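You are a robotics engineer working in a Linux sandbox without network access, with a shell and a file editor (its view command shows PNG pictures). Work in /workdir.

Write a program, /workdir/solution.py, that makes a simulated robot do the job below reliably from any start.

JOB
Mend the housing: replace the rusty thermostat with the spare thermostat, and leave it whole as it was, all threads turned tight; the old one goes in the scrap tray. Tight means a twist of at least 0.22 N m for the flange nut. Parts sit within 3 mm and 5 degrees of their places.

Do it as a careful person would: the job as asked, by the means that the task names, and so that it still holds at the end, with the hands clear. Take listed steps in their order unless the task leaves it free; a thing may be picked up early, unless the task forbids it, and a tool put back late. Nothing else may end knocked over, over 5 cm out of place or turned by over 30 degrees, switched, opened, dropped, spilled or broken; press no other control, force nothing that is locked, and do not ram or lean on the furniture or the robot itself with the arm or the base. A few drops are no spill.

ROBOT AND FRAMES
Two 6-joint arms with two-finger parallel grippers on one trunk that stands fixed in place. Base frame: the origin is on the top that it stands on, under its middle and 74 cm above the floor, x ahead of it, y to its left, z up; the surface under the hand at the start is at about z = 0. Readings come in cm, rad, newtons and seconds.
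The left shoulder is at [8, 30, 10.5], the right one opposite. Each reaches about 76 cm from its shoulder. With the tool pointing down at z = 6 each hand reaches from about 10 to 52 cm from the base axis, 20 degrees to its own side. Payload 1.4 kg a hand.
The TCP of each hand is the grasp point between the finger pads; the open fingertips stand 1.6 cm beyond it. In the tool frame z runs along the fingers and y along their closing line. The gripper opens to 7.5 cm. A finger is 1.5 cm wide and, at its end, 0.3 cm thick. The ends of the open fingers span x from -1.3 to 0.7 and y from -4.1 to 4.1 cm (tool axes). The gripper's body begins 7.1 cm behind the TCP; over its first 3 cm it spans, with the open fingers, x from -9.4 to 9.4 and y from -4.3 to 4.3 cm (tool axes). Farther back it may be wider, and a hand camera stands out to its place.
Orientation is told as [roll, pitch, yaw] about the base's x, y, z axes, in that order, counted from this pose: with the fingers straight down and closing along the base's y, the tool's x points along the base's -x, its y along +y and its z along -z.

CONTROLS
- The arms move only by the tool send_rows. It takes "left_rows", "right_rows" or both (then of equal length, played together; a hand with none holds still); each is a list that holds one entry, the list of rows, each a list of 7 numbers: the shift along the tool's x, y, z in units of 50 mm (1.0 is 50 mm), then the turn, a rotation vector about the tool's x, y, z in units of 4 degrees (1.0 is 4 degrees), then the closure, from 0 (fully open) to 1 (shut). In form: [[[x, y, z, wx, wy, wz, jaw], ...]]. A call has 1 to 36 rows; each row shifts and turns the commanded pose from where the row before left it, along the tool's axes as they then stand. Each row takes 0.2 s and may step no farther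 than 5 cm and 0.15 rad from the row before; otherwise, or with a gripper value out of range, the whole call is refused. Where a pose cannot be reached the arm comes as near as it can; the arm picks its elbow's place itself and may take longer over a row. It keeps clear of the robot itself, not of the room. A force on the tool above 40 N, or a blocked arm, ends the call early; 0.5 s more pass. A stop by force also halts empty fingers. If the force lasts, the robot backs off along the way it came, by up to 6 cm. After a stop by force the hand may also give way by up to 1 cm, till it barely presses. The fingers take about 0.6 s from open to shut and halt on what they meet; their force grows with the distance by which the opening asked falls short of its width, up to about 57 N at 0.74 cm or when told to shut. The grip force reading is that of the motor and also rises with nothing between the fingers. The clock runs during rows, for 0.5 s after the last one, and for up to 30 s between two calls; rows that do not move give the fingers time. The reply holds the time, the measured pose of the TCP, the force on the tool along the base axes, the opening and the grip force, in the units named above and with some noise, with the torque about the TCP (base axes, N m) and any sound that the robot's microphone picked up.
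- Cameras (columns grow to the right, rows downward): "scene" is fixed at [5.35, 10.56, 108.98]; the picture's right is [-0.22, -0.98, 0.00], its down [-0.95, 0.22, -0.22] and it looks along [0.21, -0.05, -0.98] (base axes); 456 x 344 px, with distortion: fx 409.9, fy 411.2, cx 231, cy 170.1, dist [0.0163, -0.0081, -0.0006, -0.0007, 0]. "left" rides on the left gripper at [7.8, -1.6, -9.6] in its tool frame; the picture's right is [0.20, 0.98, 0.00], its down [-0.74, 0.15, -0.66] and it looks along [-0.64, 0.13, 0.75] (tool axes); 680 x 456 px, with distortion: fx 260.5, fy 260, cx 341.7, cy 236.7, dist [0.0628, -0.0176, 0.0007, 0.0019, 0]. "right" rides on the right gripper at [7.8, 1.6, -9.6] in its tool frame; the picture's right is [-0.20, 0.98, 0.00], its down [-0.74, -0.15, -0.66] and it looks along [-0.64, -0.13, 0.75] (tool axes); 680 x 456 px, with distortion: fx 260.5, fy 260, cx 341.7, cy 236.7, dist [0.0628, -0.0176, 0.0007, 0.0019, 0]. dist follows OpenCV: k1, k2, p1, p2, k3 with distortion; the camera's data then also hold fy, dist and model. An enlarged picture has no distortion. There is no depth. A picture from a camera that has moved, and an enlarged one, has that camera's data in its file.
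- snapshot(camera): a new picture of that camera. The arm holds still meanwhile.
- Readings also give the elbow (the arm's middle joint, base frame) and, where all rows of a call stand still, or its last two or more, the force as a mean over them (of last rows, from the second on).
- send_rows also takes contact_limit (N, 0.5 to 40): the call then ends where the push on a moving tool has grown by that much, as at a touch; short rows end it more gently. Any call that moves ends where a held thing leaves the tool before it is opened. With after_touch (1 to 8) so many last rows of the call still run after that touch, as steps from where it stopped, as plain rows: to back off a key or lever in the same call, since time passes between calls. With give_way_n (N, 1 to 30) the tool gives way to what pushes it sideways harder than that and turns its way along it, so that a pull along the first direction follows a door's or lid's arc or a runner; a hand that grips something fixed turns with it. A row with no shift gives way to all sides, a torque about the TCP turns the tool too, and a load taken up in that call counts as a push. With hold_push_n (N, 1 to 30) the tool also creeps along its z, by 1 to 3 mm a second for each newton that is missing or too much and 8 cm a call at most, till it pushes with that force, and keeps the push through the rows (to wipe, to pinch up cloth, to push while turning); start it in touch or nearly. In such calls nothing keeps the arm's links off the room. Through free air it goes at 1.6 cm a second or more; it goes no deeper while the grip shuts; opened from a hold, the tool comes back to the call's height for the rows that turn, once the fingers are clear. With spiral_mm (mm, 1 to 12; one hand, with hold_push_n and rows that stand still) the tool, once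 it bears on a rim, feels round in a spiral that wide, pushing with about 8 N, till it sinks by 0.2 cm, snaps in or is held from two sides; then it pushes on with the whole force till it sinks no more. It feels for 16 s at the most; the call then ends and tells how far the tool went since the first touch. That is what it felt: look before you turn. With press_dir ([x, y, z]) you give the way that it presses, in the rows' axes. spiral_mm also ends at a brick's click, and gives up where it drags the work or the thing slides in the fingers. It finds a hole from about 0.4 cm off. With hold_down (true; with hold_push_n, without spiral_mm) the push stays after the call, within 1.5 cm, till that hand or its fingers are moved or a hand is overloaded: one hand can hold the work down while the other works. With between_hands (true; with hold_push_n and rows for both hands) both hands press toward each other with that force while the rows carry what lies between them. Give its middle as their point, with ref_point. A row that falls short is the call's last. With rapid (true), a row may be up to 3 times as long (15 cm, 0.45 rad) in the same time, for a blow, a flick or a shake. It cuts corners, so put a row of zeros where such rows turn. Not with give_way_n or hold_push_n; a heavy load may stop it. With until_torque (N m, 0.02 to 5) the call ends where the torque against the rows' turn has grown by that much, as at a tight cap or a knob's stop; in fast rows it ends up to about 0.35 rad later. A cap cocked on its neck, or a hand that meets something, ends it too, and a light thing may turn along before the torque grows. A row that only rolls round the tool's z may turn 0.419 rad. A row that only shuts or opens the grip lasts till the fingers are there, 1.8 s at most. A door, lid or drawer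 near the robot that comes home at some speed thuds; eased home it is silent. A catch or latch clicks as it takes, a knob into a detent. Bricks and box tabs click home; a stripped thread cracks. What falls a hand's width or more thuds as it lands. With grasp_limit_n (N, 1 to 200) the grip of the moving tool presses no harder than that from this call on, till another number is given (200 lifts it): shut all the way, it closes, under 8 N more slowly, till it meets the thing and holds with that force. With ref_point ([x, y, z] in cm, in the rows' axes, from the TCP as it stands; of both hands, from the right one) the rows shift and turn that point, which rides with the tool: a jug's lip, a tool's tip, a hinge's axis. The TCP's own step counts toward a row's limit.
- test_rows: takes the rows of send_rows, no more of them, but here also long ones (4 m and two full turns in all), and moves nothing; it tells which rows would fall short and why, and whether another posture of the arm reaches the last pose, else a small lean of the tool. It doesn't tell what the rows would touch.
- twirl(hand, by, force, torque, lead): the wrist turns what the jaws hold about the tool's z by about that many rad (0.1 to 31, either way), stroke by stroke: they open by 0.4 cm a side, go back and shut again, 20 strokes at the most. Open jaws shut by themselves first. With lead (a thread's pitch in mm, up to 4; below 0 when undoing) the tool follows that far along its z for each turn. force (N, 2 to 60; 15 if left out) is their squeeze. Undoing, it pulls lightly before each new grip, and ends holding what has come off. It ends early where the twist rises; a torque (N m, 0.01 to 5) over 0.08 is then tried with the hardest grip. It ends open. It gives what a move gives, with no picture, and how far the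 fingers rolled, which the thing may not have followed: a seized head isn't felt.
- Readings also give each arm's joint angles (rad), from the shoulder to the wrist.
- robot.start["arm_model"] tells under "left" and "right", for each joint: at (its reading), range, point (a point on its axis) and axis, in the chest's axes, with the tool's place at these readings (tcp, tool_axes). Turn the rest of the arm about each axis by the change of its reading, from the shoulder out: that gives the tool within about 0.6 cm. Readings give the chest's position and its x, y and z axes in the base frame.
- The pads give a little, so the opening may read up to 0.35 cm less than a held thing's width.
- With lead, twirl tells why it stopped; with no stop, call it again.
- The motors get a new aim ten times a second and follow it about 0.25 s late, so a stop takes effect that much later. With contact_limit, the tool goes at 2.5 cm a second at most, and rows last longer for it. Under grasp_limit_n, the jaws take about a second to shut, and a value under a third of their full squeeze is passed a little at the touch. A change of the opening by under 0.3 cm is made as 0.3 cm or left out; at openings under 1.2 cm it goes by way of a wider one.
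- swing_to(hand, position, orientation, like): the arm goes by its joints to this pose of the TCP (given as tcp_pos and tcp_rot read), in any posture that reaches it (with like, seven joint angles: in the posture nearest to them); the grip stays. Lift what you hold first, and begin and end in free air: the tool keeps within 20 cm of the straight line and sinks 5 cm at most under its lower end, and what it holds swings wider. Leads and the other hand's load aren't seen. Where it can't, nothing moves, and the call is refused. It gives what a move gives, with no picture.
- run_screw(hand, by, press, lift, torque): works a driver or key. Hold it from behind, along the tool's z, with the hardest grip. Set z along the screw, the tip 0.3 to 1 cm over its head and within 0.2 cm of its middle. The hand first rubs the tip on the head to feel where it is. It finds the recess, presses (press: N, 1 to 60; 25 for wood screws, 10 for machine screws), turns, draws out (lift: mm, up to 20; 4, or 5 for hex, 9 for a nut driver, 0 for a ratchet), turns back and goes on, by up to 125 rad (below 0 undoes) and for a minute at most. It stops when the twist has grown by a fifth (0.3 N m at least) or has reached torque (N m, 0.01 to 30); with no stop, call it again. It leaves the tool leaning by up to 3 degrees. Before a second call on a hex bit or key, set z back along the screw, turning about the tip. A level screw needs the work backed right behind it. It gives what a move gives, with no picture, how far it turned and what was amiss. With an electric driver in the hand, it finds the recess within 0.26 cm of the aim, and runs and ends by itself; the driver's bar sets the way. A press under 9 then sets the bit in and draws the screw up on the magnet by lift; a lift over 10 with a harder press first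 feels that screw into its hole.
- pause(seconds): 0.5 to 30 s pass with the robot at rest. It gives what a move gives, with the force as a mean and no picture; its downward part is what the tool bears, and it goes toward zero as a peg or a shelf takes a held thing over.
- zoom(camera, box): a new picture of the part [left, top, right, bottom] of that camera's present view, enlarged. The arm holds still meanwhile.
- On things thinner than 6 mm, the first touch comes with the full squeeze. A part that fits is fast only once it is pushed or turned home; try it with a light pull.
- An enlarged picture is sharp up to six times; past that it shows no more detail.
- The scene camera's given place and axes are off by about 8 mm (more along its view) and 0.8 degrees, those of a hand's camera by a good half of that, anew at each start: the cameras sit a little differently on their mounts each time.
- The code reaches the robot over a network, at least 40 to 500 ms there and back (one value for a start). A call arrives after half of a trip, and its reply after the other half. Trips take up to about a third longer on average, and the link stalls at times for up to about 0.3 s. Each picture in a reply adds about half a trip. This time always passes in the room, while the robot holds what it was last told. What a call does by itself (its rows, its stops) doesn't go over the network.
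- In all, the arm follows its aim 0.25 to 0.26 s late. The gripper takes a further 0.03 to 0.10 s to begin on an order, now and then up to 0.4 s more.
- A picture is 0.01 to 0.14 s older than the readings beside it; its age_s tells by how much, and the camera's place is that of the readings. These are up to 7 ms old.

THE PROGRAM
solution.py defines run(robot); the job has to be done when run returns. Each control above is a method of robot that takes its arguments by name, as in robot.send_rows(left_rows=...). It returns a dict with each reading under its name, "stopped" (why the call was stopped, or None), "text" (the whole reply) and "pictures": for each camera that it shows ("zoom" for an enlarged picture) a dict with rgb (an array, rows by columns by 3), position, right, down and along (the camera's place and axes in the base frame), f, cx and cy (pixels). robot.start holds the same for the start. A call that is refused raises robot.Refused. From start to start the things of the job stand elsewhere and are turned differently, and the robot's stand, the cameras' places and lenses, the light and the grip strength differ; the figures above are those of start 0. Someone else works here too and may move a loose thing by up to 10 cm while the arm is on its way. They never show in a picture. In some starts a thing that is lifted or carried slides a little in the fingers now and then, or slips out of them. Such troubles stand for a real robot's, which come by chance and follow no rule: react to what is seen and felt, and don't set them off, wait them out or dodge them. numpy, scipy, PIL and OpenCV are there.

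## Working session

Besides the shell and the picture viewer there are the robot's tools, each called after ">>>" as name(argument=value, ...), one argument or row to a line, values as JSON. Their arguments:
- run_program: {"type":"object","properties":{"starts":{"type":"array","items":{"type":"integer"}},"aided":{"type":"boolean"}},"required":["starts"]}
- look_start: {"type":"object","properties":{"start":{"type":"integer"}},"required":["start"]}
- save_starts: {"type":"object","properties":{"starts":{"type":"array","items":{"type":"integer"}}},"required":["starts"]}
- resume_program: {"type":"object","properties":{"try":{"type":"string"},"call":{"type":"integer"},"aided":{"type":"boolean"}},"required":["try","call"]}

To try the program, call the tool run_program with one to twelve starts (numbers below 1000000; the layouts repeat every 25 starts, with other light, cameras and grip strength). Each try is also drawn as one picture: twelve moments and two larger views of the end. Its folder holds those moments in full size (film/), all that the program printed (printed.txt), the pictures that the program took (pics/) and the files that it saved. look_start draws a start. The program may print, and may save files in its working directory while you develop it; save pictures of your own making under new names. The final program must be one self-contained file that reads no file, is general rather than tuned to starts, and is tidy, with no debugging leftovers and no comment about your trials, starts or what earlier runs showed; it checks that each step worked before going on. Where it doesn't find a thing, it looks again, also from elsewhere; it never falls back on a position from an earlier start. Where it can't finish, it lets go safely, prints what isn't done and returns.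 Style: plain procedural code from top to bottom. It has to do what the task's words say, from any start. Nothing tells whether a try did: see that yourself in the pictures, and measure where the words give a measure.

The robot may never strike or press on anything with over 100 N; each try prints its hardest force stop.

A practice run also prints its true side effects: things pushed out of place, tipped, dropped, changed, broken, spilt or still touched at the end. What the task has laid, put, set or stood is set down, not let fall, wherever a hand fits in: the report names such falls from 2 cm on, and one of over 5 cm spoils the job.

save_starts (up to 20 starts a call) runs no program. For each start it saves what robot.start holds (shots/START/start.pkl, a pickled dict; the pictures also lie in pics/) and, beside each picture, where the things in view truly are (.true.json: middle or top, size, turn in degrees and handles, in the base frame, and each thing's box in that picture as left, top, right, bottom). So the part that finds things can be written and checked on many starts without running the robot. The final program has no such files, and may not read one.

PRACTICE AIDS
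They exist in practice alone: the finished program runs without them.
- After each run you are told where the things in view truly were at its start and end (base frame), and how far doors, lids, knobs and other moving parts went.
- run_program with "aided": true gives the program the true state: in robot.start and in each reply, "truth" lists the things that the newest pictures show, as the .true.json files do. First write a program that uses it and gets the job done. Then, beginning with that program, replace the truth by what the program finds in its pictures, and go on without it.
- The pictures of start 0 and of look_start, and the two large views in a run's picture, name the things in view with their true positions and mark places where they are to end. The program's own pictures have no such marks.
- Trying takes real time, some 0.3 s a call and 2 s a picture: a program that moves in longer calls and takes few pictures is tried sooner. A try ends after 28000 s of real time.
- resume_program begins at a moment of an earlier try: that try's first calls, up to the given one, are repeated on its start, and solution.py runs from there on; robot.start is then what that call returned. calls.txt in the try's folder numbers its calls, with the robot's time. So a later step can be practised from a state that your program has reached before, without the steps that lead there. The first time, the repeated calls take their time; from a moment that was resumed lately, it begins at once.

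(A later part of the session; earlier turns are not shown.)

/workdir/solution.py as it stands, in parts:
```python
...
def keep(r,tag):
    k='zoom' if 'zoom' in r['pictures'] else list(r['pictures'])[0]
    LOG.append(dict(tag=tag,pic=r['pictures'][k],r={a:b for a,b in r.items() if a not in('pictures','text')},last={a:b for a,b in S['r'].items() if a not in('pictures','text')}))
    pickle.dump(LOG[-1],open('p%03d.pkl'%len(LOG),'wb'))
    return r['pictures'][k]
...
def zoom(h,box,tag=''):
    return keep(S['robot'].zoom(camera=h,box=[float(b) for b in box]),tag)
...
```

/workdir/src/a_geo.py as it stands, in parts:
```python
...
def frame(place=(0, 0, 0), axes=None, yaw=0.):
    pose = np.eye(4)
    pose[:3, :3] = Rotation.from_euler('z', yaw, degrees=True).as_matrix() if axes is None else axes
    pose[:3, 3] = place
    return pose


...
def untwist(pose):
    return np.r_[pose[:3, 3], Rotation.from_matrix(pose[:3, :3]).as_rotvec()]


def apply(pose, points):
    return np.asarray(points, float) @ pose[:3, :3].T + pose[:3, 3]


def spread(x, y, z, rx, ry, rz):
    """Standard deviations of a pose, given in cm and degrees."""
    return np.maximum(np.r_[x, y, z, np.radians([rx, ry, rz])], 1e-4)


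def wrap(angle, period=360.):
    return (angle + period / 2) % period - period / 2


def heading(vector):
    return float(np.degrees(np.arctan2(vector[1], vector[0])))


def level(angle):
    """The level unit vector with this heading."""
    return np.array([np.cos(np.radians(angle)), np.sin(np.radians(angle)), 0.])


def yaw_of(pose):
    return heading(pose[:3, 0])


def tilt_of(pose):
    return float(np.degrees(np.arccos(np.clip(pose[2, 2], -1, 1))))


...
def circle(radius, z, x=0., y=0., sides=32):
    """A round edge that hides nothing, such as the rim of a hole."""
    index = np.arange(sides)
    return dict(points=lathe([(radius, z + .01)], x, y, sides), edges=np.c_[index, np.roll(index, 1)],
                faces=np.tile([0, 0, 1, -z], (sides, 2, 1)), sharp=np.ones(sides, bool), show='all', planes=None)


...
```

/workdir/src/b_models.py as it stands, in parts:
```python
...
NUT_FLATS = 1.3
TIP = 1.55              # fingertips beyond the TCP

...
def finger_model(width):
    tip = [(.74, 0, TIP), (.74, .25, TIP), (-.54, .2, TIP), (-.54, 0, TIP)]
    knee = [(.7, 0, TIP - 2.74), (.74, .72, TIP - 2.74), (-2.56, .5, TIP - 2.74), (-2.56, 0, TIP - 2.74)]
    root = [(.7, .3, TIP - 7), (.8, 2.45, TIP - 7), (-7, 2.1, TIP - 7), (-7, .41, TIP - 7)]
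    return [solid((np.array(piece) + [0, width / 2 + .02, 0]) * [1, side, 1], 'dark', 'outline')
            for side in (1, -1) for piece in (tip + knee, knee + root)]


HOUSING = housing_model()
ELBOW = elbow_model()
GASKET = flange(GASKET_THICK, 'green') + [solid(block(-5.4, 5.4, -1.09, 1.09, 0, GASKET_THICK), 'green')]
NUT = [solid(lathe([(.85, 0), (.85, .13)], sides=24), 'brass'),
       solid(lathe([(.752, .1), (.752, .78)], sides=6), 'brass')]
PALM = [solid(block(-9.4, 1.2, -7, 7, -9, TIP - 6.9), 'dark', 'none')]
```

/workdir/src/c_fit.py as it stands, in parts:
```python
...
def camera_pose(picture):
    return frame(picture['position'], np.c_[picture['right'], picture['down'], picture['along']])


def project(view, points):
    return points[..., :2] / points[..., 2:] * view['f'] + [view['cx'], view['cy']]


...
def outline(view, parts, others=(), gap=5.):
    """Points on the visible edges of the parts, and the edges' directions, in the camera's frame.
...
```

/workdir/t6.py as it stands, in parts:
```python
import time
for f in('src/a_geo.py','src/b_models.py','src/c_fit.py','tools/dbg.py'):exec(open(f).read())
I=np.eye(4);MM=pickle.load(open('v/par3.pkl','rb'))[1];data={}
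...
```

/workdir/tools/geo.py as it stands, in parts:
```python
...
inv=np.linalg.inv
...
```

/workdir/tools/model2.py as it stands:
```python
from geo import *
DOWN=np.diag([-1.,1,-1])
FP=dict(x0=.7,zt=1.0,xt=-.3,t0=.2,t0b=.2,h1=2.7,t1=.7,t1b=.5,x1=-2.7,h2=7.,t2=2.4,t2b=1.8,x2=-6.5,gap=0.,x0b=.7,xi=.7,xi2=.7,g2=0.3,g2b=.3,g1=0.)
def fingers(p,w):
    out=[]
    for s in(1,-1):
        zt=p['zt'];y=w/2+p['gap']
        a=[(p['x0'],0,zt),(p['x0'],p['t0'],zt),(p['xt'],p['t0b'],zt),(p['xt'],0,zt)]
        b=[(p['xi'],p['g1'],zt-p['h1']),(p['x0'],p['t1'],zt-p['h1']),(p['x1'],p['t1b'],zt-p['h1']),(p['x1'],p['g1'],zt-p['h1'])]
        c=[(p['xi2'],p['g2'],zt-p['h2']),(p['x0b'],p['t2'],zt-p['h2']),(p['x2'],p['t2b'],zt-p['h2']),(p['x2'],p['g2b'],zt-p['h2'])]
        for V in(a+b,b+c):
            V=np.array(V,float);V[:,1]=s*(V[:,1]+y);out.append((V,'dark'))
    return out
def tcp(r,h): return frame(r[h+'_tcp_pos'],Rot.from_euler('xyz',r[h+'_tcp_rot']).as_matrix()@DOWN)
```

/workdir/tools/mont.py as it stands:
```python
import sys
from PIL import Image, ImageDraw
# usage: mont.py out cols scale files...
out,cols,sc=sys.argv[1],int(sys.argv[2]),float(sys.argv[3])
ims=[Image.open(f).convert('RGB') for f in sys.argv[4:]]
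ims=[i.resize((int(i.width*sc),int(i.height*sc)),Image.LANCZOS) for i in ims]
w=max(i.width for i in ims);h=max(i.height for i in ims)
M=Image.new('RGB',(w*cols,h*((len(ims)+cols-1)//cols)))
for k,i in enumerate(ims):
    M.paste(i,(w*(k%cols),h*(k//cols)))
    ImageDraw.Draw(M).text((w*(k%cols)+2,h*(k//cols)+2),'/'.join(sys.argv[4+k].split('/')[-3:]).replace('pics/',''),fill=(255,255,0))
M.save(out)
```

```bash
cd /workdir && python3 - <<'E'
import re
s=open('src/b_models.py').read()
s=s.replace("TIP = 1.55  ","TIP = 1.6   ")
s=s.replace("""    tip = [(.74, 0, TIP), (.74, .25, TIP), (-.54, .2, TIP), (-.54, 0, TIP)]
    knee = [(.7, 0, TIP - 2.74), (.74, .72, TIP - 2.74), (-2.56, .5, TIP - 2.74), (-2.56, 0, TIP - 2.74)]
    root = [(.7, .3, TIP - 7), (.8, 2.45, TIP - 7), (-7, 2.1, TIP - 7), (-7, .41, TIP - 7)]
""","""    tip = [(.7, 0, TIP), (.7, .266, TIP), (-.563, .2, TIP), (-.563, 0, TIP)]
    knee = [(.66, 0, -1.155), (.7, .744, -1.155), (-2.655, .5, -1.155), (-2.655, 0, -1.155)]
    root = [(.66, .3, -5.4), (.737, 2.475, -5.4), (-6.99, 2.116, -5.4), (-6.99, .407, -5.4)]
""")
open('src/b_models.py','w').write(s)
E
grep -n "def fing" -A12 tools/model2.py | head -40
cat > src/d_arm.py <<'E'


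# ---------------------------------------------------------------- the arms and their errors

JOINTS = [0, 1, 3, 4, 5, 6]
FULL_WIDTH = 7.5
PLAY = np.radians(.14)      # slack of the shoulder's upright joint, to either side
# Doubt about the terms of a hand's error: joint offsets, slack, tool, base, and what comes and goes.
PASSING_DOUBT = np.radians([.08, .04, .05, .15, .1, .07])
ERROR_DOUBT = np.r_[np.radians([.8, 1, 1, 1.7, 1.7, 3.2, .05]), spread(.15, .15, .15, .3, .3, .3),
                    spread(.8, .8, .3, .5, .5, 1.5), PASSING_DOUBT]

link = {}       # the robot
hands = {}      # name: what is known of that hand
things = {}     # name: model, pose, and what carries it


class Trouble(Exception):
    """A step could not be done."""


def forward(hand, q):
    """The tool's pose at these joint angles, and its Jacobian."""
    pose, points, axes = hand['chest'], [], []
    for axis, point, angle in zip(hand['axes'], hand['points'], q - hand['zero']):
        points.append(apply(pose, point))
        axes.append(pose[:3, :3] @ axis)
        turn = cv2.Rodrigues(axis * angle)[0]
        pose = pose @ frame(point - turn @ point, turn)
    pose = pose @ hand['tool']
    return pose, np.vstack([np.cross(axes, pose[:3, 3] - points).T, np.transpose(axes)])


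def gap_between(pose, target):
    """The shift and turn from one pose to another, along the base's axes."""
    return np.r_[target[:3, 3] - pose[:3, 3], cv2.Rodrigues(target[:3, :3] @ pose[:3, :3].T)[0][:, 0]]


def shifted(pose, gap):
    return frame(pose[:3, 3] + gap[:3], cv2.Rodrigues(gap[3:])[0] @ pose[:3, :3])


def joints_for(hand, target, q=None):
    """Joint angles for this pose of the tool, whether or not they lie within the joints' ranges."""
    if q is None:
        azimuth = heading(target[:3, 3] - apply(hand['chest'], hand['points'][0]))
        q = np.r_[np.radians(azimuth), 0, 1.7, 1.3, 1.57, np.radians(wrap(azimuth - heading(-target[:3, 0])))]
    scale = np.array([1, 1, 1, 20, 20, 20])
    for _ in range(25):
        pose, jacobian = forward(hand, q)
        gap, jacobian = gap_between(pose, target) * scale, jacobian * scale[:, None]
        if norm(gap) < .003:
            return q
        step = np.linalg.solve(jacobian.T @ jacobian + .1 * np.eye(6), jacobian.T @ gap)
        q = q + step * min(1, .4 / np.abs(step).max())
    return np.full(6, 9.)


def error_terms(hand, q):
    """How each term of the error model shifts and turns the tool."""
    pose, jacobian = forward(hand, q)
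    base = np.eye(6)
    base[:3, 3:] = np.cross(np.eye(3), pose[:3, 3] - apply(hand['chest'], hand['points'][0])).T
    return np.hstack([jacobian, jacobian[:, :1] * hand['slack'], np.kron(np.eye(2), pose[:3, :3]), base, jacobian])


def reading_for(hand, target):
    """The reading at which the tool truly has this pose, and the joint angles there."""
    read, q = shifted(target, gap_between(hand['pose'], hand['read'])), None
    for _ in range(2):
        q = joints_for(hand, read, q)
        error = error_terms(hand, q) @ hand['error']
        read = frame(target[:3, 3] - error[:3], cv2.Rodrigues(-error[3:])[0] @ target[:3, :3])
    return read, q


def set_reading(hand, read):
    """Take in the tool's read pose and work out its true one."""
    q = joints_for(hand, read, hand['q'])
    hand['slack'] = float(np.clip(hand['slack'] + (q[0] - hand['q'][0]) / PLAY, -1, 1))
    hand['travel'] += norm(q - hand['q'])
    hand.update(read=read, q=q, pose=shifted(read, error_terms(hand, q) @ hand['error']))


def age_error(hand):
    """Forget the passing part of the error, the more the farther the arm has moved."""
    keep = np.r_[np.ones(len(ERROR_DOUBT) - 6), np.full(6, .9 * np.exp(-hand['travel'] / .5))]
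    hand['error'] = hand['error'] * keep
    hand['doubt'] = hand['doubt'] * np.outer(keep, keep) + np.diag((1 - keep ** 2) * ERROR_DOUBT ** 2)
    hand['travel'] = 0.
    set_reading(hand, hand['read'])


def learn_error(hand, true):
    """Update the error model with a measured pose of the tool (a Kalman step)."""
    terms = error_terms(hand, hand['q'])
    gain = hand['doubt'] @ terms.T @ inv(terms @ hand['doubt'] @ terms.T
                                         + np.diag(spread(.01, .01, .01, .07, .07, .07) ** 2))
    hand['error'] = hand['error'] + gain @ (gap_between(hand['read'], true) - terms @ hand['error'])
    hand['doubt'] = hand['doubt'] - gain @ terms @ hand['doubt']
    set_reading(hand, hand['read'])


def pose_doubt(hand):
    """Standard deviations of the tool's true pose, along its own axes."""
    terms = np.kron(np.eye(2), hand['pose'][:3, :3].T) @ error_terms(hand, hand['q'])
    return np.sqrt(np.diag(terms @ hand['doubt'] @ terms.T))


def read_pose(reply, name):
    return frame(reply[name + '_tcp_pos'], Rotation.from_euler('xyz', reply[name + '_tcp_rot']).as_matrix() @ TOOL_DOWN)


def new_hand(name, start):
    model, lens = start['arm_model'][name], start['pictures'][name]
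    axes = np.array(model['axis'])[JOINTS]
    mount = inv(read_pose(start, name)) @ camera_pose(lens)
    error = np.zeros(len(ERROR_DOUBT))
    error[6] = -PLAY
    return dict(name=name, chest=frame(start['chest position'], np.transpose(start['chest axes'])),
                axes=axes / norm(axes, axis=1)[:, None], points=np.array(model['point'])[JOINTS],
                zero=np.array(model['at'])[JOINTS], ranges=np.array(model['range'])[JOINTS],
                tool=frame(model['tcp'], Rotation.from_matrix(np.transpose(model['tool_axes'])).as_matrix()),
                q=np.array(model['at'])[JOINTS], error=error, doubt=np.diag(ERROR_DOUBT ** 2), slack=0., travel=0.,
                lens=lens, given_mount=mount, mount=mount, jaw=0.)


def take_in(reply):
    for name, hand in hands.items():
        set_reading(hand, read_pose(reply, name))
        hand.update(width=reply[name + '_width'], force=np.array(reply[name + '_contact_force']),
                    torque=np.array(reply[name + '_torque']))
    return reply


def send(hand, rows, **options):
    for first in range(0, len(rows), 36):
        chunk = [[float(x) for x in row] for row in rows[first:first + 36]]
        reply = take_in(link['robot'].send_rows(**{hand['name'] + '_rows': [chunk]}, **options))
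        hand['jaw'] = chunk[-1][6]
        if reply['stopped']:
            break
    return reply


def rows_between(pose, target, jaw, step=2.5, turn=.14):
    """Rows that lead straight from one read pose to another."""
    shift, rotation = np.split(untwist(inv(pose) @ target), 2)
    count = int(max(1, np.ceil(norm(shift) / step), np.ceil(norm(rotation) / turn)))
    return [[*(cv2.Rodrigues(-rotation * k / count)[0] @ shift / count / 5), *np.degrees(rotation / count) / 4, jaw]
            for k in range(count)]


def miss(pose, target):
    """How far apart two poses of the tool are; a degree counts as 0.6 mm."""
    gap = gap_between(pose, target)
    return norm(gap[:3]) + 3.5 * norm(gap[3:])


def move(hand, target, within=.3, step=2.5, **options):
    """Go straight to this true pose, and correct until the hand is within so much of it."""
    for _ in range(6):
        reply = send(hand, rows_between(hand['read'], reading_for(hand, target)[0], hand['jaw'], step), **options)
        if reply['stopped'] or miss(hand['pose'], target) < within:
            break
    return reply


def set_jaws(hand, width, force=200):
    return send(hand, [[0, 0, 0, 0, 0, 0, 1 - width / FULL_WIDTH]] * 2, grasp_limit_n=force)


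def tool_pose(place, yaw, tilt=0., toward=0.):
    """The tool pointing down, its camera opposite the heading yaw, leaning by tilt toward a heading."""
    lean = cv2.Rodrigues(np.cross(level(toward), UP) * np.radians(tilt))[0]
    return frame(place, lean @ frame(yaw=yaw)[:3, :3] @ TOOL_DOWN)
E
cat > src/e_see.py <<'E'


# ---------------------------------------------------------------- looking

EYE = np.eye(4)


def pose_of(name):
    """A thing's pose; what is held or stacked moves with its carrier."""
    thing = things[name]
    carrier = thing['on']
    return thing['pose'] if carrier is None else (
        hands[carrier]['pose'] if carrier in hands else pose_of(carrier)) @ thing['pose']


def put(name, pose, on=None):
    """Note a thing's pose in the base frame, and what carries it."""
    base = EYE if on is None else hands[on]['pose'] if on in hands else pose_of(on)
    things[name].update(pose=inv(base) @ pose, on=on)


def enlarge(hand, box):
    view = link['robot'].zoom(camera=hand['name'], box=[float(b) for b in box])['pictures']['zoom']
    set_reading(hand, camera_pose(view) @ inv(hand['given_mount']))
    return view


def look(hand, centre, radius):
    """An enlarged picture of what lies within radius of this point."""
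    lens = hand['lens']
    size = np.array(lens['rgb'].shape[1::-1])
    point = apply(inv(hand['pose'] @ hand['mount']), centre)
    half = np.minimum(lens['f'] * radius / max(point[2], 3) * size / size[1], size / 2)
    middle = np.clip(project(lens, point), half, size - half)
    return enlarge(hand, [*(middle - half), *(middle + half)])


def gripper(hand):
    return [(PALM, hand['pose']), (finger_model(hand['width']), hand['pose'])]


def shot(hand, view, names, origin, base=EYE):
    """What fit needs of one picture: these things as a group with that origin, in the frame base."""
    others = [(things[n]['model'], pose_of(n)) for n in things if n not in names and things[n]['pose'] is not None]
    for each in hands.values():
        others += gripper(each)
    return (view, inv(base) @ hand['pose'] @ hand['mount'],
            [(things[n]['model'], inv(origin) @ pose_of(n)) for n in names], [(m, inv(base) @ p) for m, p in others])


def calibrate_camera(hand):
    """Find where the camera truly sits from the outlines of the fingers."""
    pivot, shots = frame(hand['given_mount'][:3, 3]), []
    for width, box in ((FULL_WIDTH, (130, 150, 570, 445)), (4.1, (240, 150, 440, 284)), (1.5, (240, 150, 440, 284))):
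        set_jaws(hand, width)
        shots.append((enlarge(hand, box), hand['given_mount'], [(finger_model(hand['width']), inv(pivot))], [(PALM, EYE)]))
    pose, match = fit(shots, pivot, spread(.35, .35, .35, .3, .3, .3))
    hand['mount'] = pivot @ inv(pose) @ hand['given_mount']
    return match


def stack():
    """The housing and the parts on it that can't turn."""
    return ['housing'] + [n for n in ('gasket', 'elbow') if things[n]['on'] == 'housing']


def locate_hand(hand, view=None):
    """Measure the hand's true pose against the housing."""
    if view is None:
        view = look(hand, apply(pose_of('housing'), (0, 0, 5)), 10)
    age_error(hand)
    sigma = np.maximum(1.5 * pose_doubt(hand), spread(.15, .15, .15, .5, .5, .5))
    pose, match = fit([shot(hand, view, stack(), hand['pose'], hand['pose'])], EYE, sigma,
                      100 if sigma[:3].max() > .3 else 25)
    if match > .45:
        learn_error(hand, hand['pose'] @ inv(pose))
    return match


def measure(hand, view, name, sigma, starts=40):
    """Fit a thing's pose in this picture; return it with the match."""
    pose = pose_of(name)
    return fit([shot(hand, view, [name], pose)], pose, sigma, starts)
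E
cat > tools/dev.py <<'E'


# ================= development only =================
import pickle as _pk, time as _tm
np.set_printoptions(precision=2, suppress=True, linewidth=170)
_fit, _enlarge = fit, enlarge
_N = dict(fit=0, pic=0)
def enlarge(hand, box):
    view = _enlarge(hand, box); _N['pic'] += 1; view['id'] = _N['pic']
    _pk.dump(dict(view={k: v for k, v in view.items() if k != 'rgb'}, png=cv2.imencode('.png', view['rgb'])[1], hand=hand['name'],
                  hands={n: {k: v for k, v in h.items() if k != 'lens'} for n, h in hands.items()},
                  things={n: {k: v for k, v in t.items() if k != 'model'} for n, t in things.items()}), open('p%03d.pkl' % _N['pic'], 'wb'))
    return view
def fit(shots, pose, sigma, starts=60):
    out, match = _fit(shots, pose, sigma, starts); _N['fit'] += 1
    for k, (view, camera, parts, others) in enumerate(shots):
        im = (255 * (view['rgb'] / 255.) ** .75).astype('u1')
        P, _ = outline(view, [(m, inv(camera) @ out @ p) for m, p in parts], [(m, inv(camera) @ p) for m, p in others], 6)
        for u, v in project(view, P): cv2.circle(im, (int(u * 16), int(v * 16)), 12, (255, 0, 0), -1, cv2.LINE_AA, 4)
        cv2.putText(im, 'f%d p%s m%.2f' % (_N['fit'], view.get('id'), match), (4, 34), 0, .7, (255, 255, 0), 2)
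        cv2.imwrite('f%03d%s.jpg' % (_N['fit'], 'abcdefgh'[k] if k else ''), im[..., ::-1], [1, 88])
    return out, match
def rel(pose, base=None):
    p = inv(pose_of('housing') if base is None else base) @ pose
    return '%s yaw %.1f tilt %.1f' % (p[:3, 3], yaw_of(p), tilt_of(p))
def show(hand, tag=''):
    p = hand['pose'] @ frame(axes=TOOL_DOWN)
    print(tag, rel(p), 'F', hand['force'], 'T', hand['torque'], 'w', hand['width'], 'fit', _N['fit'], 'pic', _N['pic'])
def begin(robot):
    link['robot'] = robot
    for n in ('left', 'right'): hands[n] = new_hand(n, robot.start)
    take_in(robot.start)
def checkpoint(tag):
    _pk.dump(dict(hands=hands, things={n: {k: v for k, v in t.items() if k != 'model'} for n, t in things.items()}), open('state_%s.pkl' % tag, 'wb'))
E
cat > x2.py <<'E'

def run(robot):
    begin(robot)
    T={t['name']:t for t in robot.start['truth']}
    H=frame(np.array(T['green gasket']['centre'])*[1,1,0])
    things['housing']=dict(model=HOUSING,pose=H,on=None)
    things['gasket']=dict(model=GASKET,pose=frame((0,0,6.6)),on='housing')
    things['elbow']=dict(model=ELBOW,pose=frame((0,0,6.9)),on='housing')
    things['nut']=dict(model=NUT,pose=frame((0,-4.3,7.8)),on='housing')
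    h=hands['right'];B=np.array([6,-30,0.]);az=heading(H[:3,3]-B)
    move(h,tool_pose(B+22*level(0)+17*UP,0),1)
    print('cal',calibrate_camera(h))
    move(h,tool_pose(B+22*level(az)+17*UP,az),1)
    print(locate_hand(h));show(h)
    N=apply(H,(0,-4.3,0))
    set_jaws(h,2.2)
    move(h,tool_pose(N+13.5*UP,-60),.3);print(locate_hand(h));show(h)
    move(h,tool_pose(N+11*UP,-60),.05);print(locate_hand(h));show(h)
    def nut():
        v=look(h,pose_of('nut')[:3,3],2.5);p,m=measure(h,v,'nut',spread(.04,.04,.1,1,1,17));print('nut',rel(p),m);put('nut',p,'housing')
    nut()
    for i in range(2):
        move(h,tool_pose(N+9.65*UP,-60),.04);show(h,'est');print(locate_hand(h));show(h)
    nut()
    for by in (-.5,-1,):
        r=take_in(robot.twirl(hand='right',by=by,force=57,lead=-1.25));print(r['text']);show(h,'est')
        print(locate_hand(h));show(h);nut()
E
cat > mk.sh <<'E'
#!/bin/bash
cd /workdir; cat src/[a-y]_*.py tools/dev.py "$@" > solution.py; python3 -m py_compile solution.py
E
chmod +x mk.sh; ./mk.sh x2.py
```

```text
4:def fingers(p,w):
5-    out=[]
6-    for s in(1,-1):
7-        zt=p['zt'];y=w/2+p['gap']
8-        a=[(p['x0'],0,zt),(p['x0'],p['t0'],zt),(p['xt'],p['t0b'],zt),(p['xt'],0,zt)]
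9-        b=[(p['xi'],p['g1'],zt-p['h1']),(p['x0'],p['t1'],zt-p['h1']),(p['x1'],p['t1b'],zt-p['h1']),(p['x1'],p['g1'],zt-p['h1'])]
10-        c=[(p['xi2'],p['g2'],zt-p['h2']),(p['x0b'],p['t2'],zt-p['h2']),(p['x2'],p['t2b'],zt-p['h2']),(p['x2'],p['g2b'],zt-p['h2'])]
11-        for V in(a+b,b+c):
12-            V=np.array(V,float);V[:,1]=s*(V[:,1]+y);out.append((V,'dark'))
13-    return out
14-def tcp(r,h): return frame(r[h+'_tcp_pos'],Rot.from_euler('xyz',r[h+'_tcp_rot']).as_matrix()@DOWN)
```

>>> run_program(
  starts=[0],
  aided=true,
)

```text
start 0: the program ran to its end; ended at 78 s after 42 calls; force stops 0; side effects: none; picture: runs/010_start0/film.png
truly, at the start (base frame, cm): spare thermostat middle [15.3, -3.8, 2.5], turned 83.0 degrees; green gasket middle [34.0, -11.0, 6.8], turned -90.0 degrees; outlet elbow middle [35.1, -11.0, 10.9], turned -90.0 degrees; flange nut middle [34.0, -6.7, 8.2], turned -90.0 degrees; flange nut middle [34.0, -15.3, 8.2], turned -90.0 degrees; scrap top [26.8, 20.5, 0.4], turned -83.0 degrees; gasket rest middle [26.0, -31.0, 0.6], turned -90.0 degrees; scrap tray middle [26.8, 20.5, 1.1], turned -83.0 degrees; bench spanner middle [41.5, 13.3, 1.4], turned -112.0 degrees; spanner rest middle [41.5, 13.3, 0.6], turned -112.0 degrees; leaflet middle [62.8, -19.5, 13.3], turned -100.0 degrees; thermostat holder middle [29.0, 7.0, 1.7], turned -90.0 degrees
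truly, at the end (base frame, cm): spare thermostat middle [15.3, -3.8, 2.5], turned 83.0 degrees; green gasket middle [34.0, -11.0, 6.8], turned -90.0 degrees; outlet elbow middle [35.1, -11.0, 10.9], turned -90.0 degrees; flange nut middle [34.0, -6.7, 8.2], turned -90.0 degrees; flange nut middle [34.0, -15.3, 8.2], turned -81.0 degrees; scrap top [26.8, 20.5, 0.4], turned -83.0 degrees; gasket rest middle [26.0, -31.0, 0.6], turned -90.0 degrees; scrap tray middle [26.8, 20.5, 1.1], turned -83.0 degrees; bench spanner middle [41.5, 13.3, 1.4], turned -112.0 degrees; spanner rest middle [41.5, 13.3, 0.6], turned -112.0 degrees; thermostat holder middle [29.0, 7.0, 1.7], turned -90.0 degrees; leaflet middle [62.8, -19.5, 13.3], turned -100.0 degrees
] w 2.2 fit 6 pic 8
est [ 0.03 -4.28  9.67] yaw -60.0 tilt 0.1 F [-1.5 -0.9 -1. ] T [ 0.   -0.01  0.  ] w 2.2 fit 6 pic 8
0.8127641248765275
 [-0.   -4.23  9.66] yaw -60.1 tilt 0.0 F [-1.5 -0.9 -1. ] T [ 0.   -0.01  0.  ] w 2.2 fit 7 pic 9
nut [ 0.   -4.28  7.86] yaw 0.1 tilt 0.1 0.8928203618511223
t: 73.2
left_tcp_pos: [39.85, 29.66, 11.24]
left_tcp_rot: [-0.005, 0.014, 0.002]
left_contact_force: [0.1, -0.1, 0.3]
left_torque: [-0.01, -0.02, -0.03]
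left_width: 7.5
left_grasp_force: 0.1
left_joint angles: [0.007, 0.445, 0.0, 1.33, 1.379, 1.566, 0.009]
left_elbow: [19.41, 29.9, 34.3]
right_tcp_pos: [33.59, -17.46, 11.96]
right_tcp_rot: [0.002, -0.028, -0.005]
right_contact_force: [-1.4, -0.9, -0.1]
right_torque: [0.01, 0.01, 0.03]
right_width: 7.5
right_grasp_force: 0.2
right_joint angles: [0.377, 0.248, 0.0, 1.564, 1.304, 1.58, 0.38]
right_elbow: [13.87, -26.91, 36.11]
chest position: [0.0, 0.02, 10.52]
chest axes: [[1.0, 0.0, 0.0], [0.0, 1.0, 0.0], [0.0, 0.0, 1.0]]
stopped: the force on the tool changed by as much as was asked; the commanded pose is now the measured one
fingers rolled: -0.14
strokes: 1
est [-0.32 -6.78 11.98] yaw -6.6 tilt 1.3 F [-1.4 -0.9 -0.1] T [0.01 0.01 0.03] w 7.5 fit 8 pic 10
0.7826136510411671
 [-0.3  -6.68 11.98] yaw -6.8 tilt 1.0 F [-1.4 -0.9 -0.1] T [0.01 0.01 0.03] w 7.5 fit 9 pic 11
nut [-0.03 -4.3   7.89] yaw 9.0 tilt 0.1 0.9123378891297285
t: 76.7
left_tcp_pos: [39.85, 29.66, 11.24]
left_tcp_rot: [-0.005, 0.014, 0.002]
left_contact_force: [0.4, 0.1, 0.4]
left_mean force: [-0.05, 0.02, -0.15]
left_torque: [-0.02, -0.03, 0.03]
left_width: 7.5
left_grasp_force: 0.1
left_joint angles: [0.007, 0.445, 0.0, 1.33, 1.379, 1.566, 0.009]
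left_elbow: [19.41, 29.9, 34.3]
right_tcp_pos: [33.56, -17.42, 11.85]
right_tcp_rot: [0.0, -0.024, -0.003]
right_contact_force: [-1.6, -0.4, -0.7]
right_mean force: [-0.76, -0.59, -0.13]
right_torque: [0.0, 0.03, 0.02]
right_width: 0.0
right_grasp_force: 40.7
right_joint angles: [0.379, 0.251, 0.0, 1.564, 1.304, 1.58, 0.382]
right_elbow: [13.9, -26.79, 36.09]
chest position: [0.0, 0.02, 10.52]
chest axes: [[1.0, 0.0, 0.0], [0.0, 1.0, 0.0], [0.0, 0.0, 1.0]]
fingers rolled: 0.0
strokes: 0
stopped: the jaws are shut, and hold nothing
est [-0.29 -6.63 11.87] yaw -6.7 tilt 1.1 F [-1.6 -0.4 -0.7] T [0.   0.03 0.02] w 0.0 fit 10 pic 12
0.7949761928634067
 [-0.33 -6.58 11.87] yaw -6.7 tilt 0.8 F [-1.6 -0.4 -0.7] T [0.   0.03 0.02] w 0.0 fit 11 pic 13
nut [-0.03 -4.3   7.89] yaw 8.9 tilt 0.1 0.9208558965069311
```

```bash
cd /workdir && head -12 runs/010_start0/printed.txt; tail -14 runs/010_start0/calls.txt; python3 tools/mont.py v/a.png 3 .8 runs/010_start0/f00[2-9].jpg runs/010_start0/f010.jpg
```

```text
cal 0.8101698883538625
0.8421511177758757
 [-10.17  -6.99  16.77] yaw 27.3 tilt 0.0 F [-1.3 -3.2 -2.7] T [ 0.02 -0.02  0.06] w 1.5 fit 2 pic 4
0.7565591264346857
 [-0.01 -4.3  13.75] yaw -59.7 tilt 0.0 F [-1.5  0.  -0.8] T [0.01 0.   0.04] w 2.2 fit 3 pic 5
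0.7962878638672624
 [ 0.06 -4.27 11.05] yaw -60.2 tilt 0.0 F [ 2.1 -0.4  0.8] T [0.01 0.02 0.01] w 2.2 fit 4 pic 6
nut [ 0.01 -4.28  7.87] yaw 0.0 tilt 0.2 0.8412098605943839
est [ 0.02 -4.31  9.6 ] yaw -60.1 tilt 0.1 F [-0.5 -0.9 -0.7] T [-0.03  0.01  0.02] w 2.2 fit 5 pic 7
0.8130218917038604
 [ 0.   -4.22  9.58] yaw -60.2 tilt 0.0 F [-0.5 -0.9 -0.7] T [-0.03  0.01  0.02] w 2.2 fit 6 pic 8
est [ 0.03 -4.28  9.67] yaw -60.0 tilt 0.1 F [-1.5 -0.9 -1. ] T [ 0.   -0.01  0.  ] w 2.2 fit 6 pic 8
29 28.1 s send_rows
30 29.0 s send_rows
31 29.9 s send_rows
32 30.8 s send_rows
33 31.6 s send_rows
34 32.5 s send_rows
35 32.7 s zoom
36 33.2 s zoom
37 73.2 s twirl
38 73.4 s zoom
39 73.9 s zoom
40 76.7 s twirl
41 76.9 s zoom
42 77.4 s zoom
```

View /workdir/v/a.png

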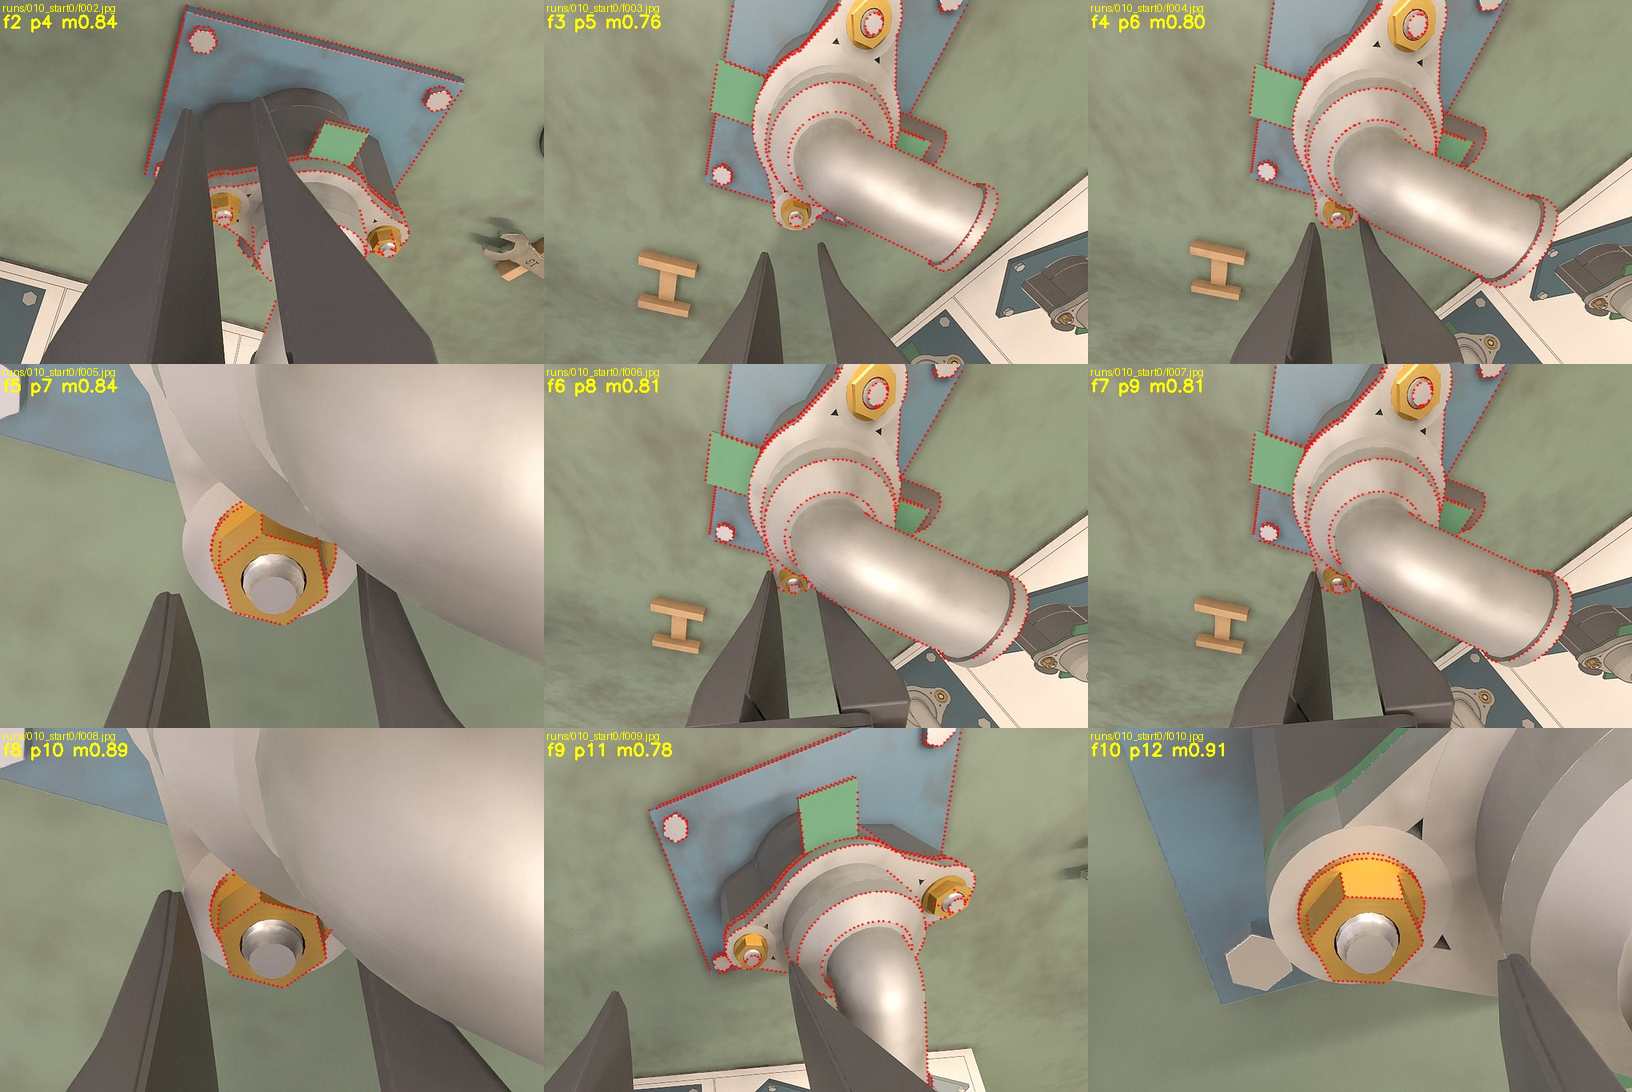

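```bash
cd /workdir && cat > x2.py <<'E'

def arc(hand, centre, yaws, heights, jaw):
    reads=[reading_for(hand, tool_pose(centre+z*UP,y))[0] for y,z in zip(yaws,heights)]
    return [r for a,b in zip(reads,reads[1:]) for r in rows_between(a,b,jaw)]
def run(robot):
    begin(robot)
    T={t['name']:t for t in robot.start['truth']}
    H=frame(np.array(T['green gasket']['centre'])*[1,1,0])
    things['housing']=dict(model=HOUSING,pose=H,on=None)
    things['gasket']=dict(model=GASKET,pose=frame((0,0,6.6)),on='housing')
    things['elbow']=dict(model=ELBOW,pose=frame((0,0,6.9)),on='housing')
    things['nut']=dict(model=NUT,pose=frame((0,-4.3,7.8)),on='housing')
    h=hands['right'];B=np.array([6,-30,0.]);az=heading(H[:3,3]-B)
    move(h,tool_pose(B+22*level(0)+17*UP,0),1)
    print('cal',calibrate_camera(h))
    move(h,tool_pose(B+22*level(az)+17*UP,az),1)
    print(locate_hand(h));show(h)
    N=apply(H,(0,-4.3,0))
    set_jaws(h,2.2)
    move(h,tool_pose(N+13.5*UP,-60),.3);print(locate_hand(h));show(h)
    def nut():
        v=look(h,pose_of('nut')[:3,3],2.5);p,m=measure(h,v,'nut',spread(.04,.04,.1,1,1,17));print('nut',rel(p),m);put('nut',p,'housing');return p[2,3]
    for i in range(2):
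        move(h,tool_pose(N+9.7*UP,-60),.06);locate_hand(h);show(h)
    z=nut()
    op=1-2.2/7.5;still=lambda j,n=2:[[0,0,0,0,0,0,j]]*n
    a=-60
    for k in range(70):
        b=-25;top=z+1.85;n=9
        move(h,tool_pose(N+top*UP,a),.15)
        r=send(h,still(1,2))
        if k<4:show(h,'grip')
        r=send(h,arc(h,N,np.linspace(a,b,n),top+np.linspace(0,.02,n),1)+still(1));show(h,'turned %d %s'%(k,r['stopped']))
        if r['stopped']:break
        r=send(h,still(op,2))
        if k<4 or k%3==0 or z>8.3:
            locate_hand(h);show(h,'open');z=nut()
            if z>9.5 or abs(pose_of('nut')[1,3]-N[1])>.12:break
        a=b-60
        r=send(h,arc(h,N,np.linspace(b,a,n),np.full(n,top),op))
        if r['stopped']:print(r['stopped']);break
        if k<4:locate_hand(h);show(h,'back')
E
./mk.sh x2.py
```

```text
(no output)
```

>>> run_program(
  starts=[0],
  aided=true,
)

```text
start 0: the program ran to its end; ended at 615 s after 468 calls; force stops 1, the hardest at 45 N; side effects: th outlet is still touched; picture: runs/011_start0/film.png
truly, at the start (base frame, cm): spare thermostat middle [15.3, -3.8, 2.5], turned 83.0 degrees; green gasket middle [34.0, -11.0, 6.8], turned -90.0 degrees; outlet elbow middle [35.1, -11.0, 10.9], turned -90.0 degrees; flange nut middle [34.0, -6.7, 8.2], turned -90.0 degrees; flange nut middle [34.0, -15.3, 8.2], turned -90.0 degrees; scrap top [26.8, 20.5, 0.4], turned -83.0 degrees; gasket rest middle [26.0, -31.0, 0.6], turned -90.0 degrees; scrap tray middle [26.8, 20.5, 1.1], turned -83.0 degrees; bench spanner middle [41.5, 13.3, 1.4], turned -112.0 degrees; spanner rest middle [41.5, 13.3, 0.6], turned -112.0 degrees; leaflet middle [62.8, -19.5, 13.3], turned -100.0 degrees; thermostat holder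 middle [29.0, 7.0, 1.7], turned -90.0 degrees
truly, at the end (base frame, cm): spare thermostat middle [15.3, -3.8, 2.5], turned 83.0 degrees; green gasket middle [34.0, -11.0, 6.8], turned -90.0 degrees; outlet elbow middle [35.2, -11.0, 10.9], turned -89.0 degrees; flange nut middle [34.0, -6.7, 8.2], turned -89.0 degrees; flange nut middle [30.3, -30.6, 0.8], turned -178.0 degrees; scrap top [26.8, 20.5, 0.4], turned -83.0 degrees; scrap tray middle [26.8, 20.5, 1.1], turned -83.0 degrees; bench spanner middle [41.5, 13.3, 1.4], turned -112.0 degrees; spanner rest middle [41.5, 13.3, 0.6], turned -112.0 degrees; gasket rest middle [26.0, -31.0, 0.6], turned -90.0 degrees; thermostat holder middle [29.0, 7.0, 1.7], turned -90.0 degrees; leaflet middle [62.8, -19.5, 13.3], turned -100.0 degrees
lt 1.3 F [ 3.3 -1.7 11.9] T [ 0.14 -0.14 -0.07] w 0.0 fit 84 pic 86
open [-1.77 -4.11  9.73] yaw -24.5 tilt 4.2 F [2.8 1.8 5.2] T [ 0.   -0.06  0.03] w 2.23 fit 85 pic 87
nut [-0.1  -4.33  8.62] yaw -55.5 tilt 0.2 0.8803045631524866
turned 50 None [ 6.02 -2.45 13.73] yaw -29.3 tilt 16.6 F [-1.6 -2.5 -0.3] T [-0.01 -0.02 -0.04] w 0.0 fit 86 pic 88
open [ 5.73 -2.56 13.58] yaw -28.8 tilt 15.9 F [-2.  -0.3 -0.7] T [-0.04  0.04 -0.02] w 2.2 fit 87 pic 89
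nut [-0.1  -4.33  8.63] yaw -60.0 tilt 0.2 0.1086922827137215
turned 51 None [ 0.01 -4.25 10.65] yaw -25.3 tilt 0.6 F [-0.9 -1.  -0.1] T [0.01 0.03 0.  ] w 0.0 fit 88 pic 90
open [ 0.03 -4.32 10.64] yaw -25.1 tilt 0.4 F [-1.1 -0.6  0.2] T [ 0.08 -0.04 -0.05] w 2.2 fit 89 pic 91
nut [-0.11 -4.32  8.55] yaw -71.6 tilt 0.2 0.09843381038559972
turned 52 None [-0.04 -4.49 10.57] yaw -25.7 tilt 0.5 F [-0.8 -0.3 -0.5] T [-0.02  0.   -0.02] w 0.0 fit 90 pic 92
open [-0.05 -4.48 10.57] yaw -25.6 tilt 0.0 F [-0.6 -0.6 -0.2] T [ 0.02  0.01 -0.02] w 2.2 fit 91 pic 93
nut [-0.04 -4.25  8.54] yaw -61.2 tilt 0.3 0.12919395753827254
turned 53 None [ 0.06 -4.4  10.37] yaw -28.0 tilt 0.2 F [-1.9 -0.9 -0.9] T [ 0.05  0.02 -0.3 ] w 0.7 fit 92 pic 94
open [-0.03 -4.42 10.35] yaw -26.6 tilt 0.0 F [-0.7 -1.  -1.5] T [ 0.04 -0.01 -0.08] w 2.2 fit 93 pic 95
nut [-0.   -4.21  8.54] yaw -58.7 tilt 0.4 0.15038144341403825
turned 54 None [ 0.2  -4.58 10.62] yaw -25.9 tilt 0.3 F [-0.4 -0.8 -1.1] T [ 0.08  0.   -0.04] w 0.0 fit 94 pic 96
open [ 0.11 -4.51 10.62] yaw -25.7 tilt 0.0 F [-0.9 -0.7  0.3] T [-0.03 -0.02 -0.04] w 2.2 fit 95 pic 97
nut [ 0.01 -4.22  8.53] yaw -57.5 tilt 0.5 0.15304908993374158
turned 55 None [ 0.06 -4.39 10.42] yaw -27.5 tilt 0.4 F [-2.7 -2.1  0.8] T [ 0.18 -0.09 -0.36] w 0.7 fit 96 pic 98
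open [ 0.1  -4.35 10.52] yaw -26.0 tilt 0.0 F [ 0.3 -1.  -0.7] T [ 0.06  0.02 -0.08] w 2.2 fit 97 pic 99
nut [ 0.02 -4.21  8.51] yaw -57.9 tilt 0.5 0.12343423750171664
turned 56 None [ 0.01 -4.35 10.38] yaw -28.1 tilt 0.3 F [-2.1 -0.7 -0.9] T [ 0.1   0.01 -0.29] w 0.7 fit 98 pic 100
open [-0.13 -4.42 10.38] yaw -26.2 tilt 0.0 F [-1.4 -0.3 -0.3] T [ 0.01  0.   -0.03] w 2.2 fit 99 pic 101
nut [ 0.02 -4.18  8.51] yaw -55.0 tilt 0.6 0.17859863616469393
turned 57 None [-0.07 -4.34 10.34] yaw -27.6 tilt 0.1 F [-1.2 -1.9 -0.7] T [ 0.06  0.03 -0.27] w 0.7 fit 100 pic 102
open [-0.07 -4.33 10.54] yaw -26.1 tilt 0.0 F [-2.  -0.6 -1.2] T [ 0.    0.   -0.07] w 2.2 fit 101 pic 103
nut [ 0.03 -4.16  8.52] yaw -53.5 tilt 0.6 0.1534420622087206
```

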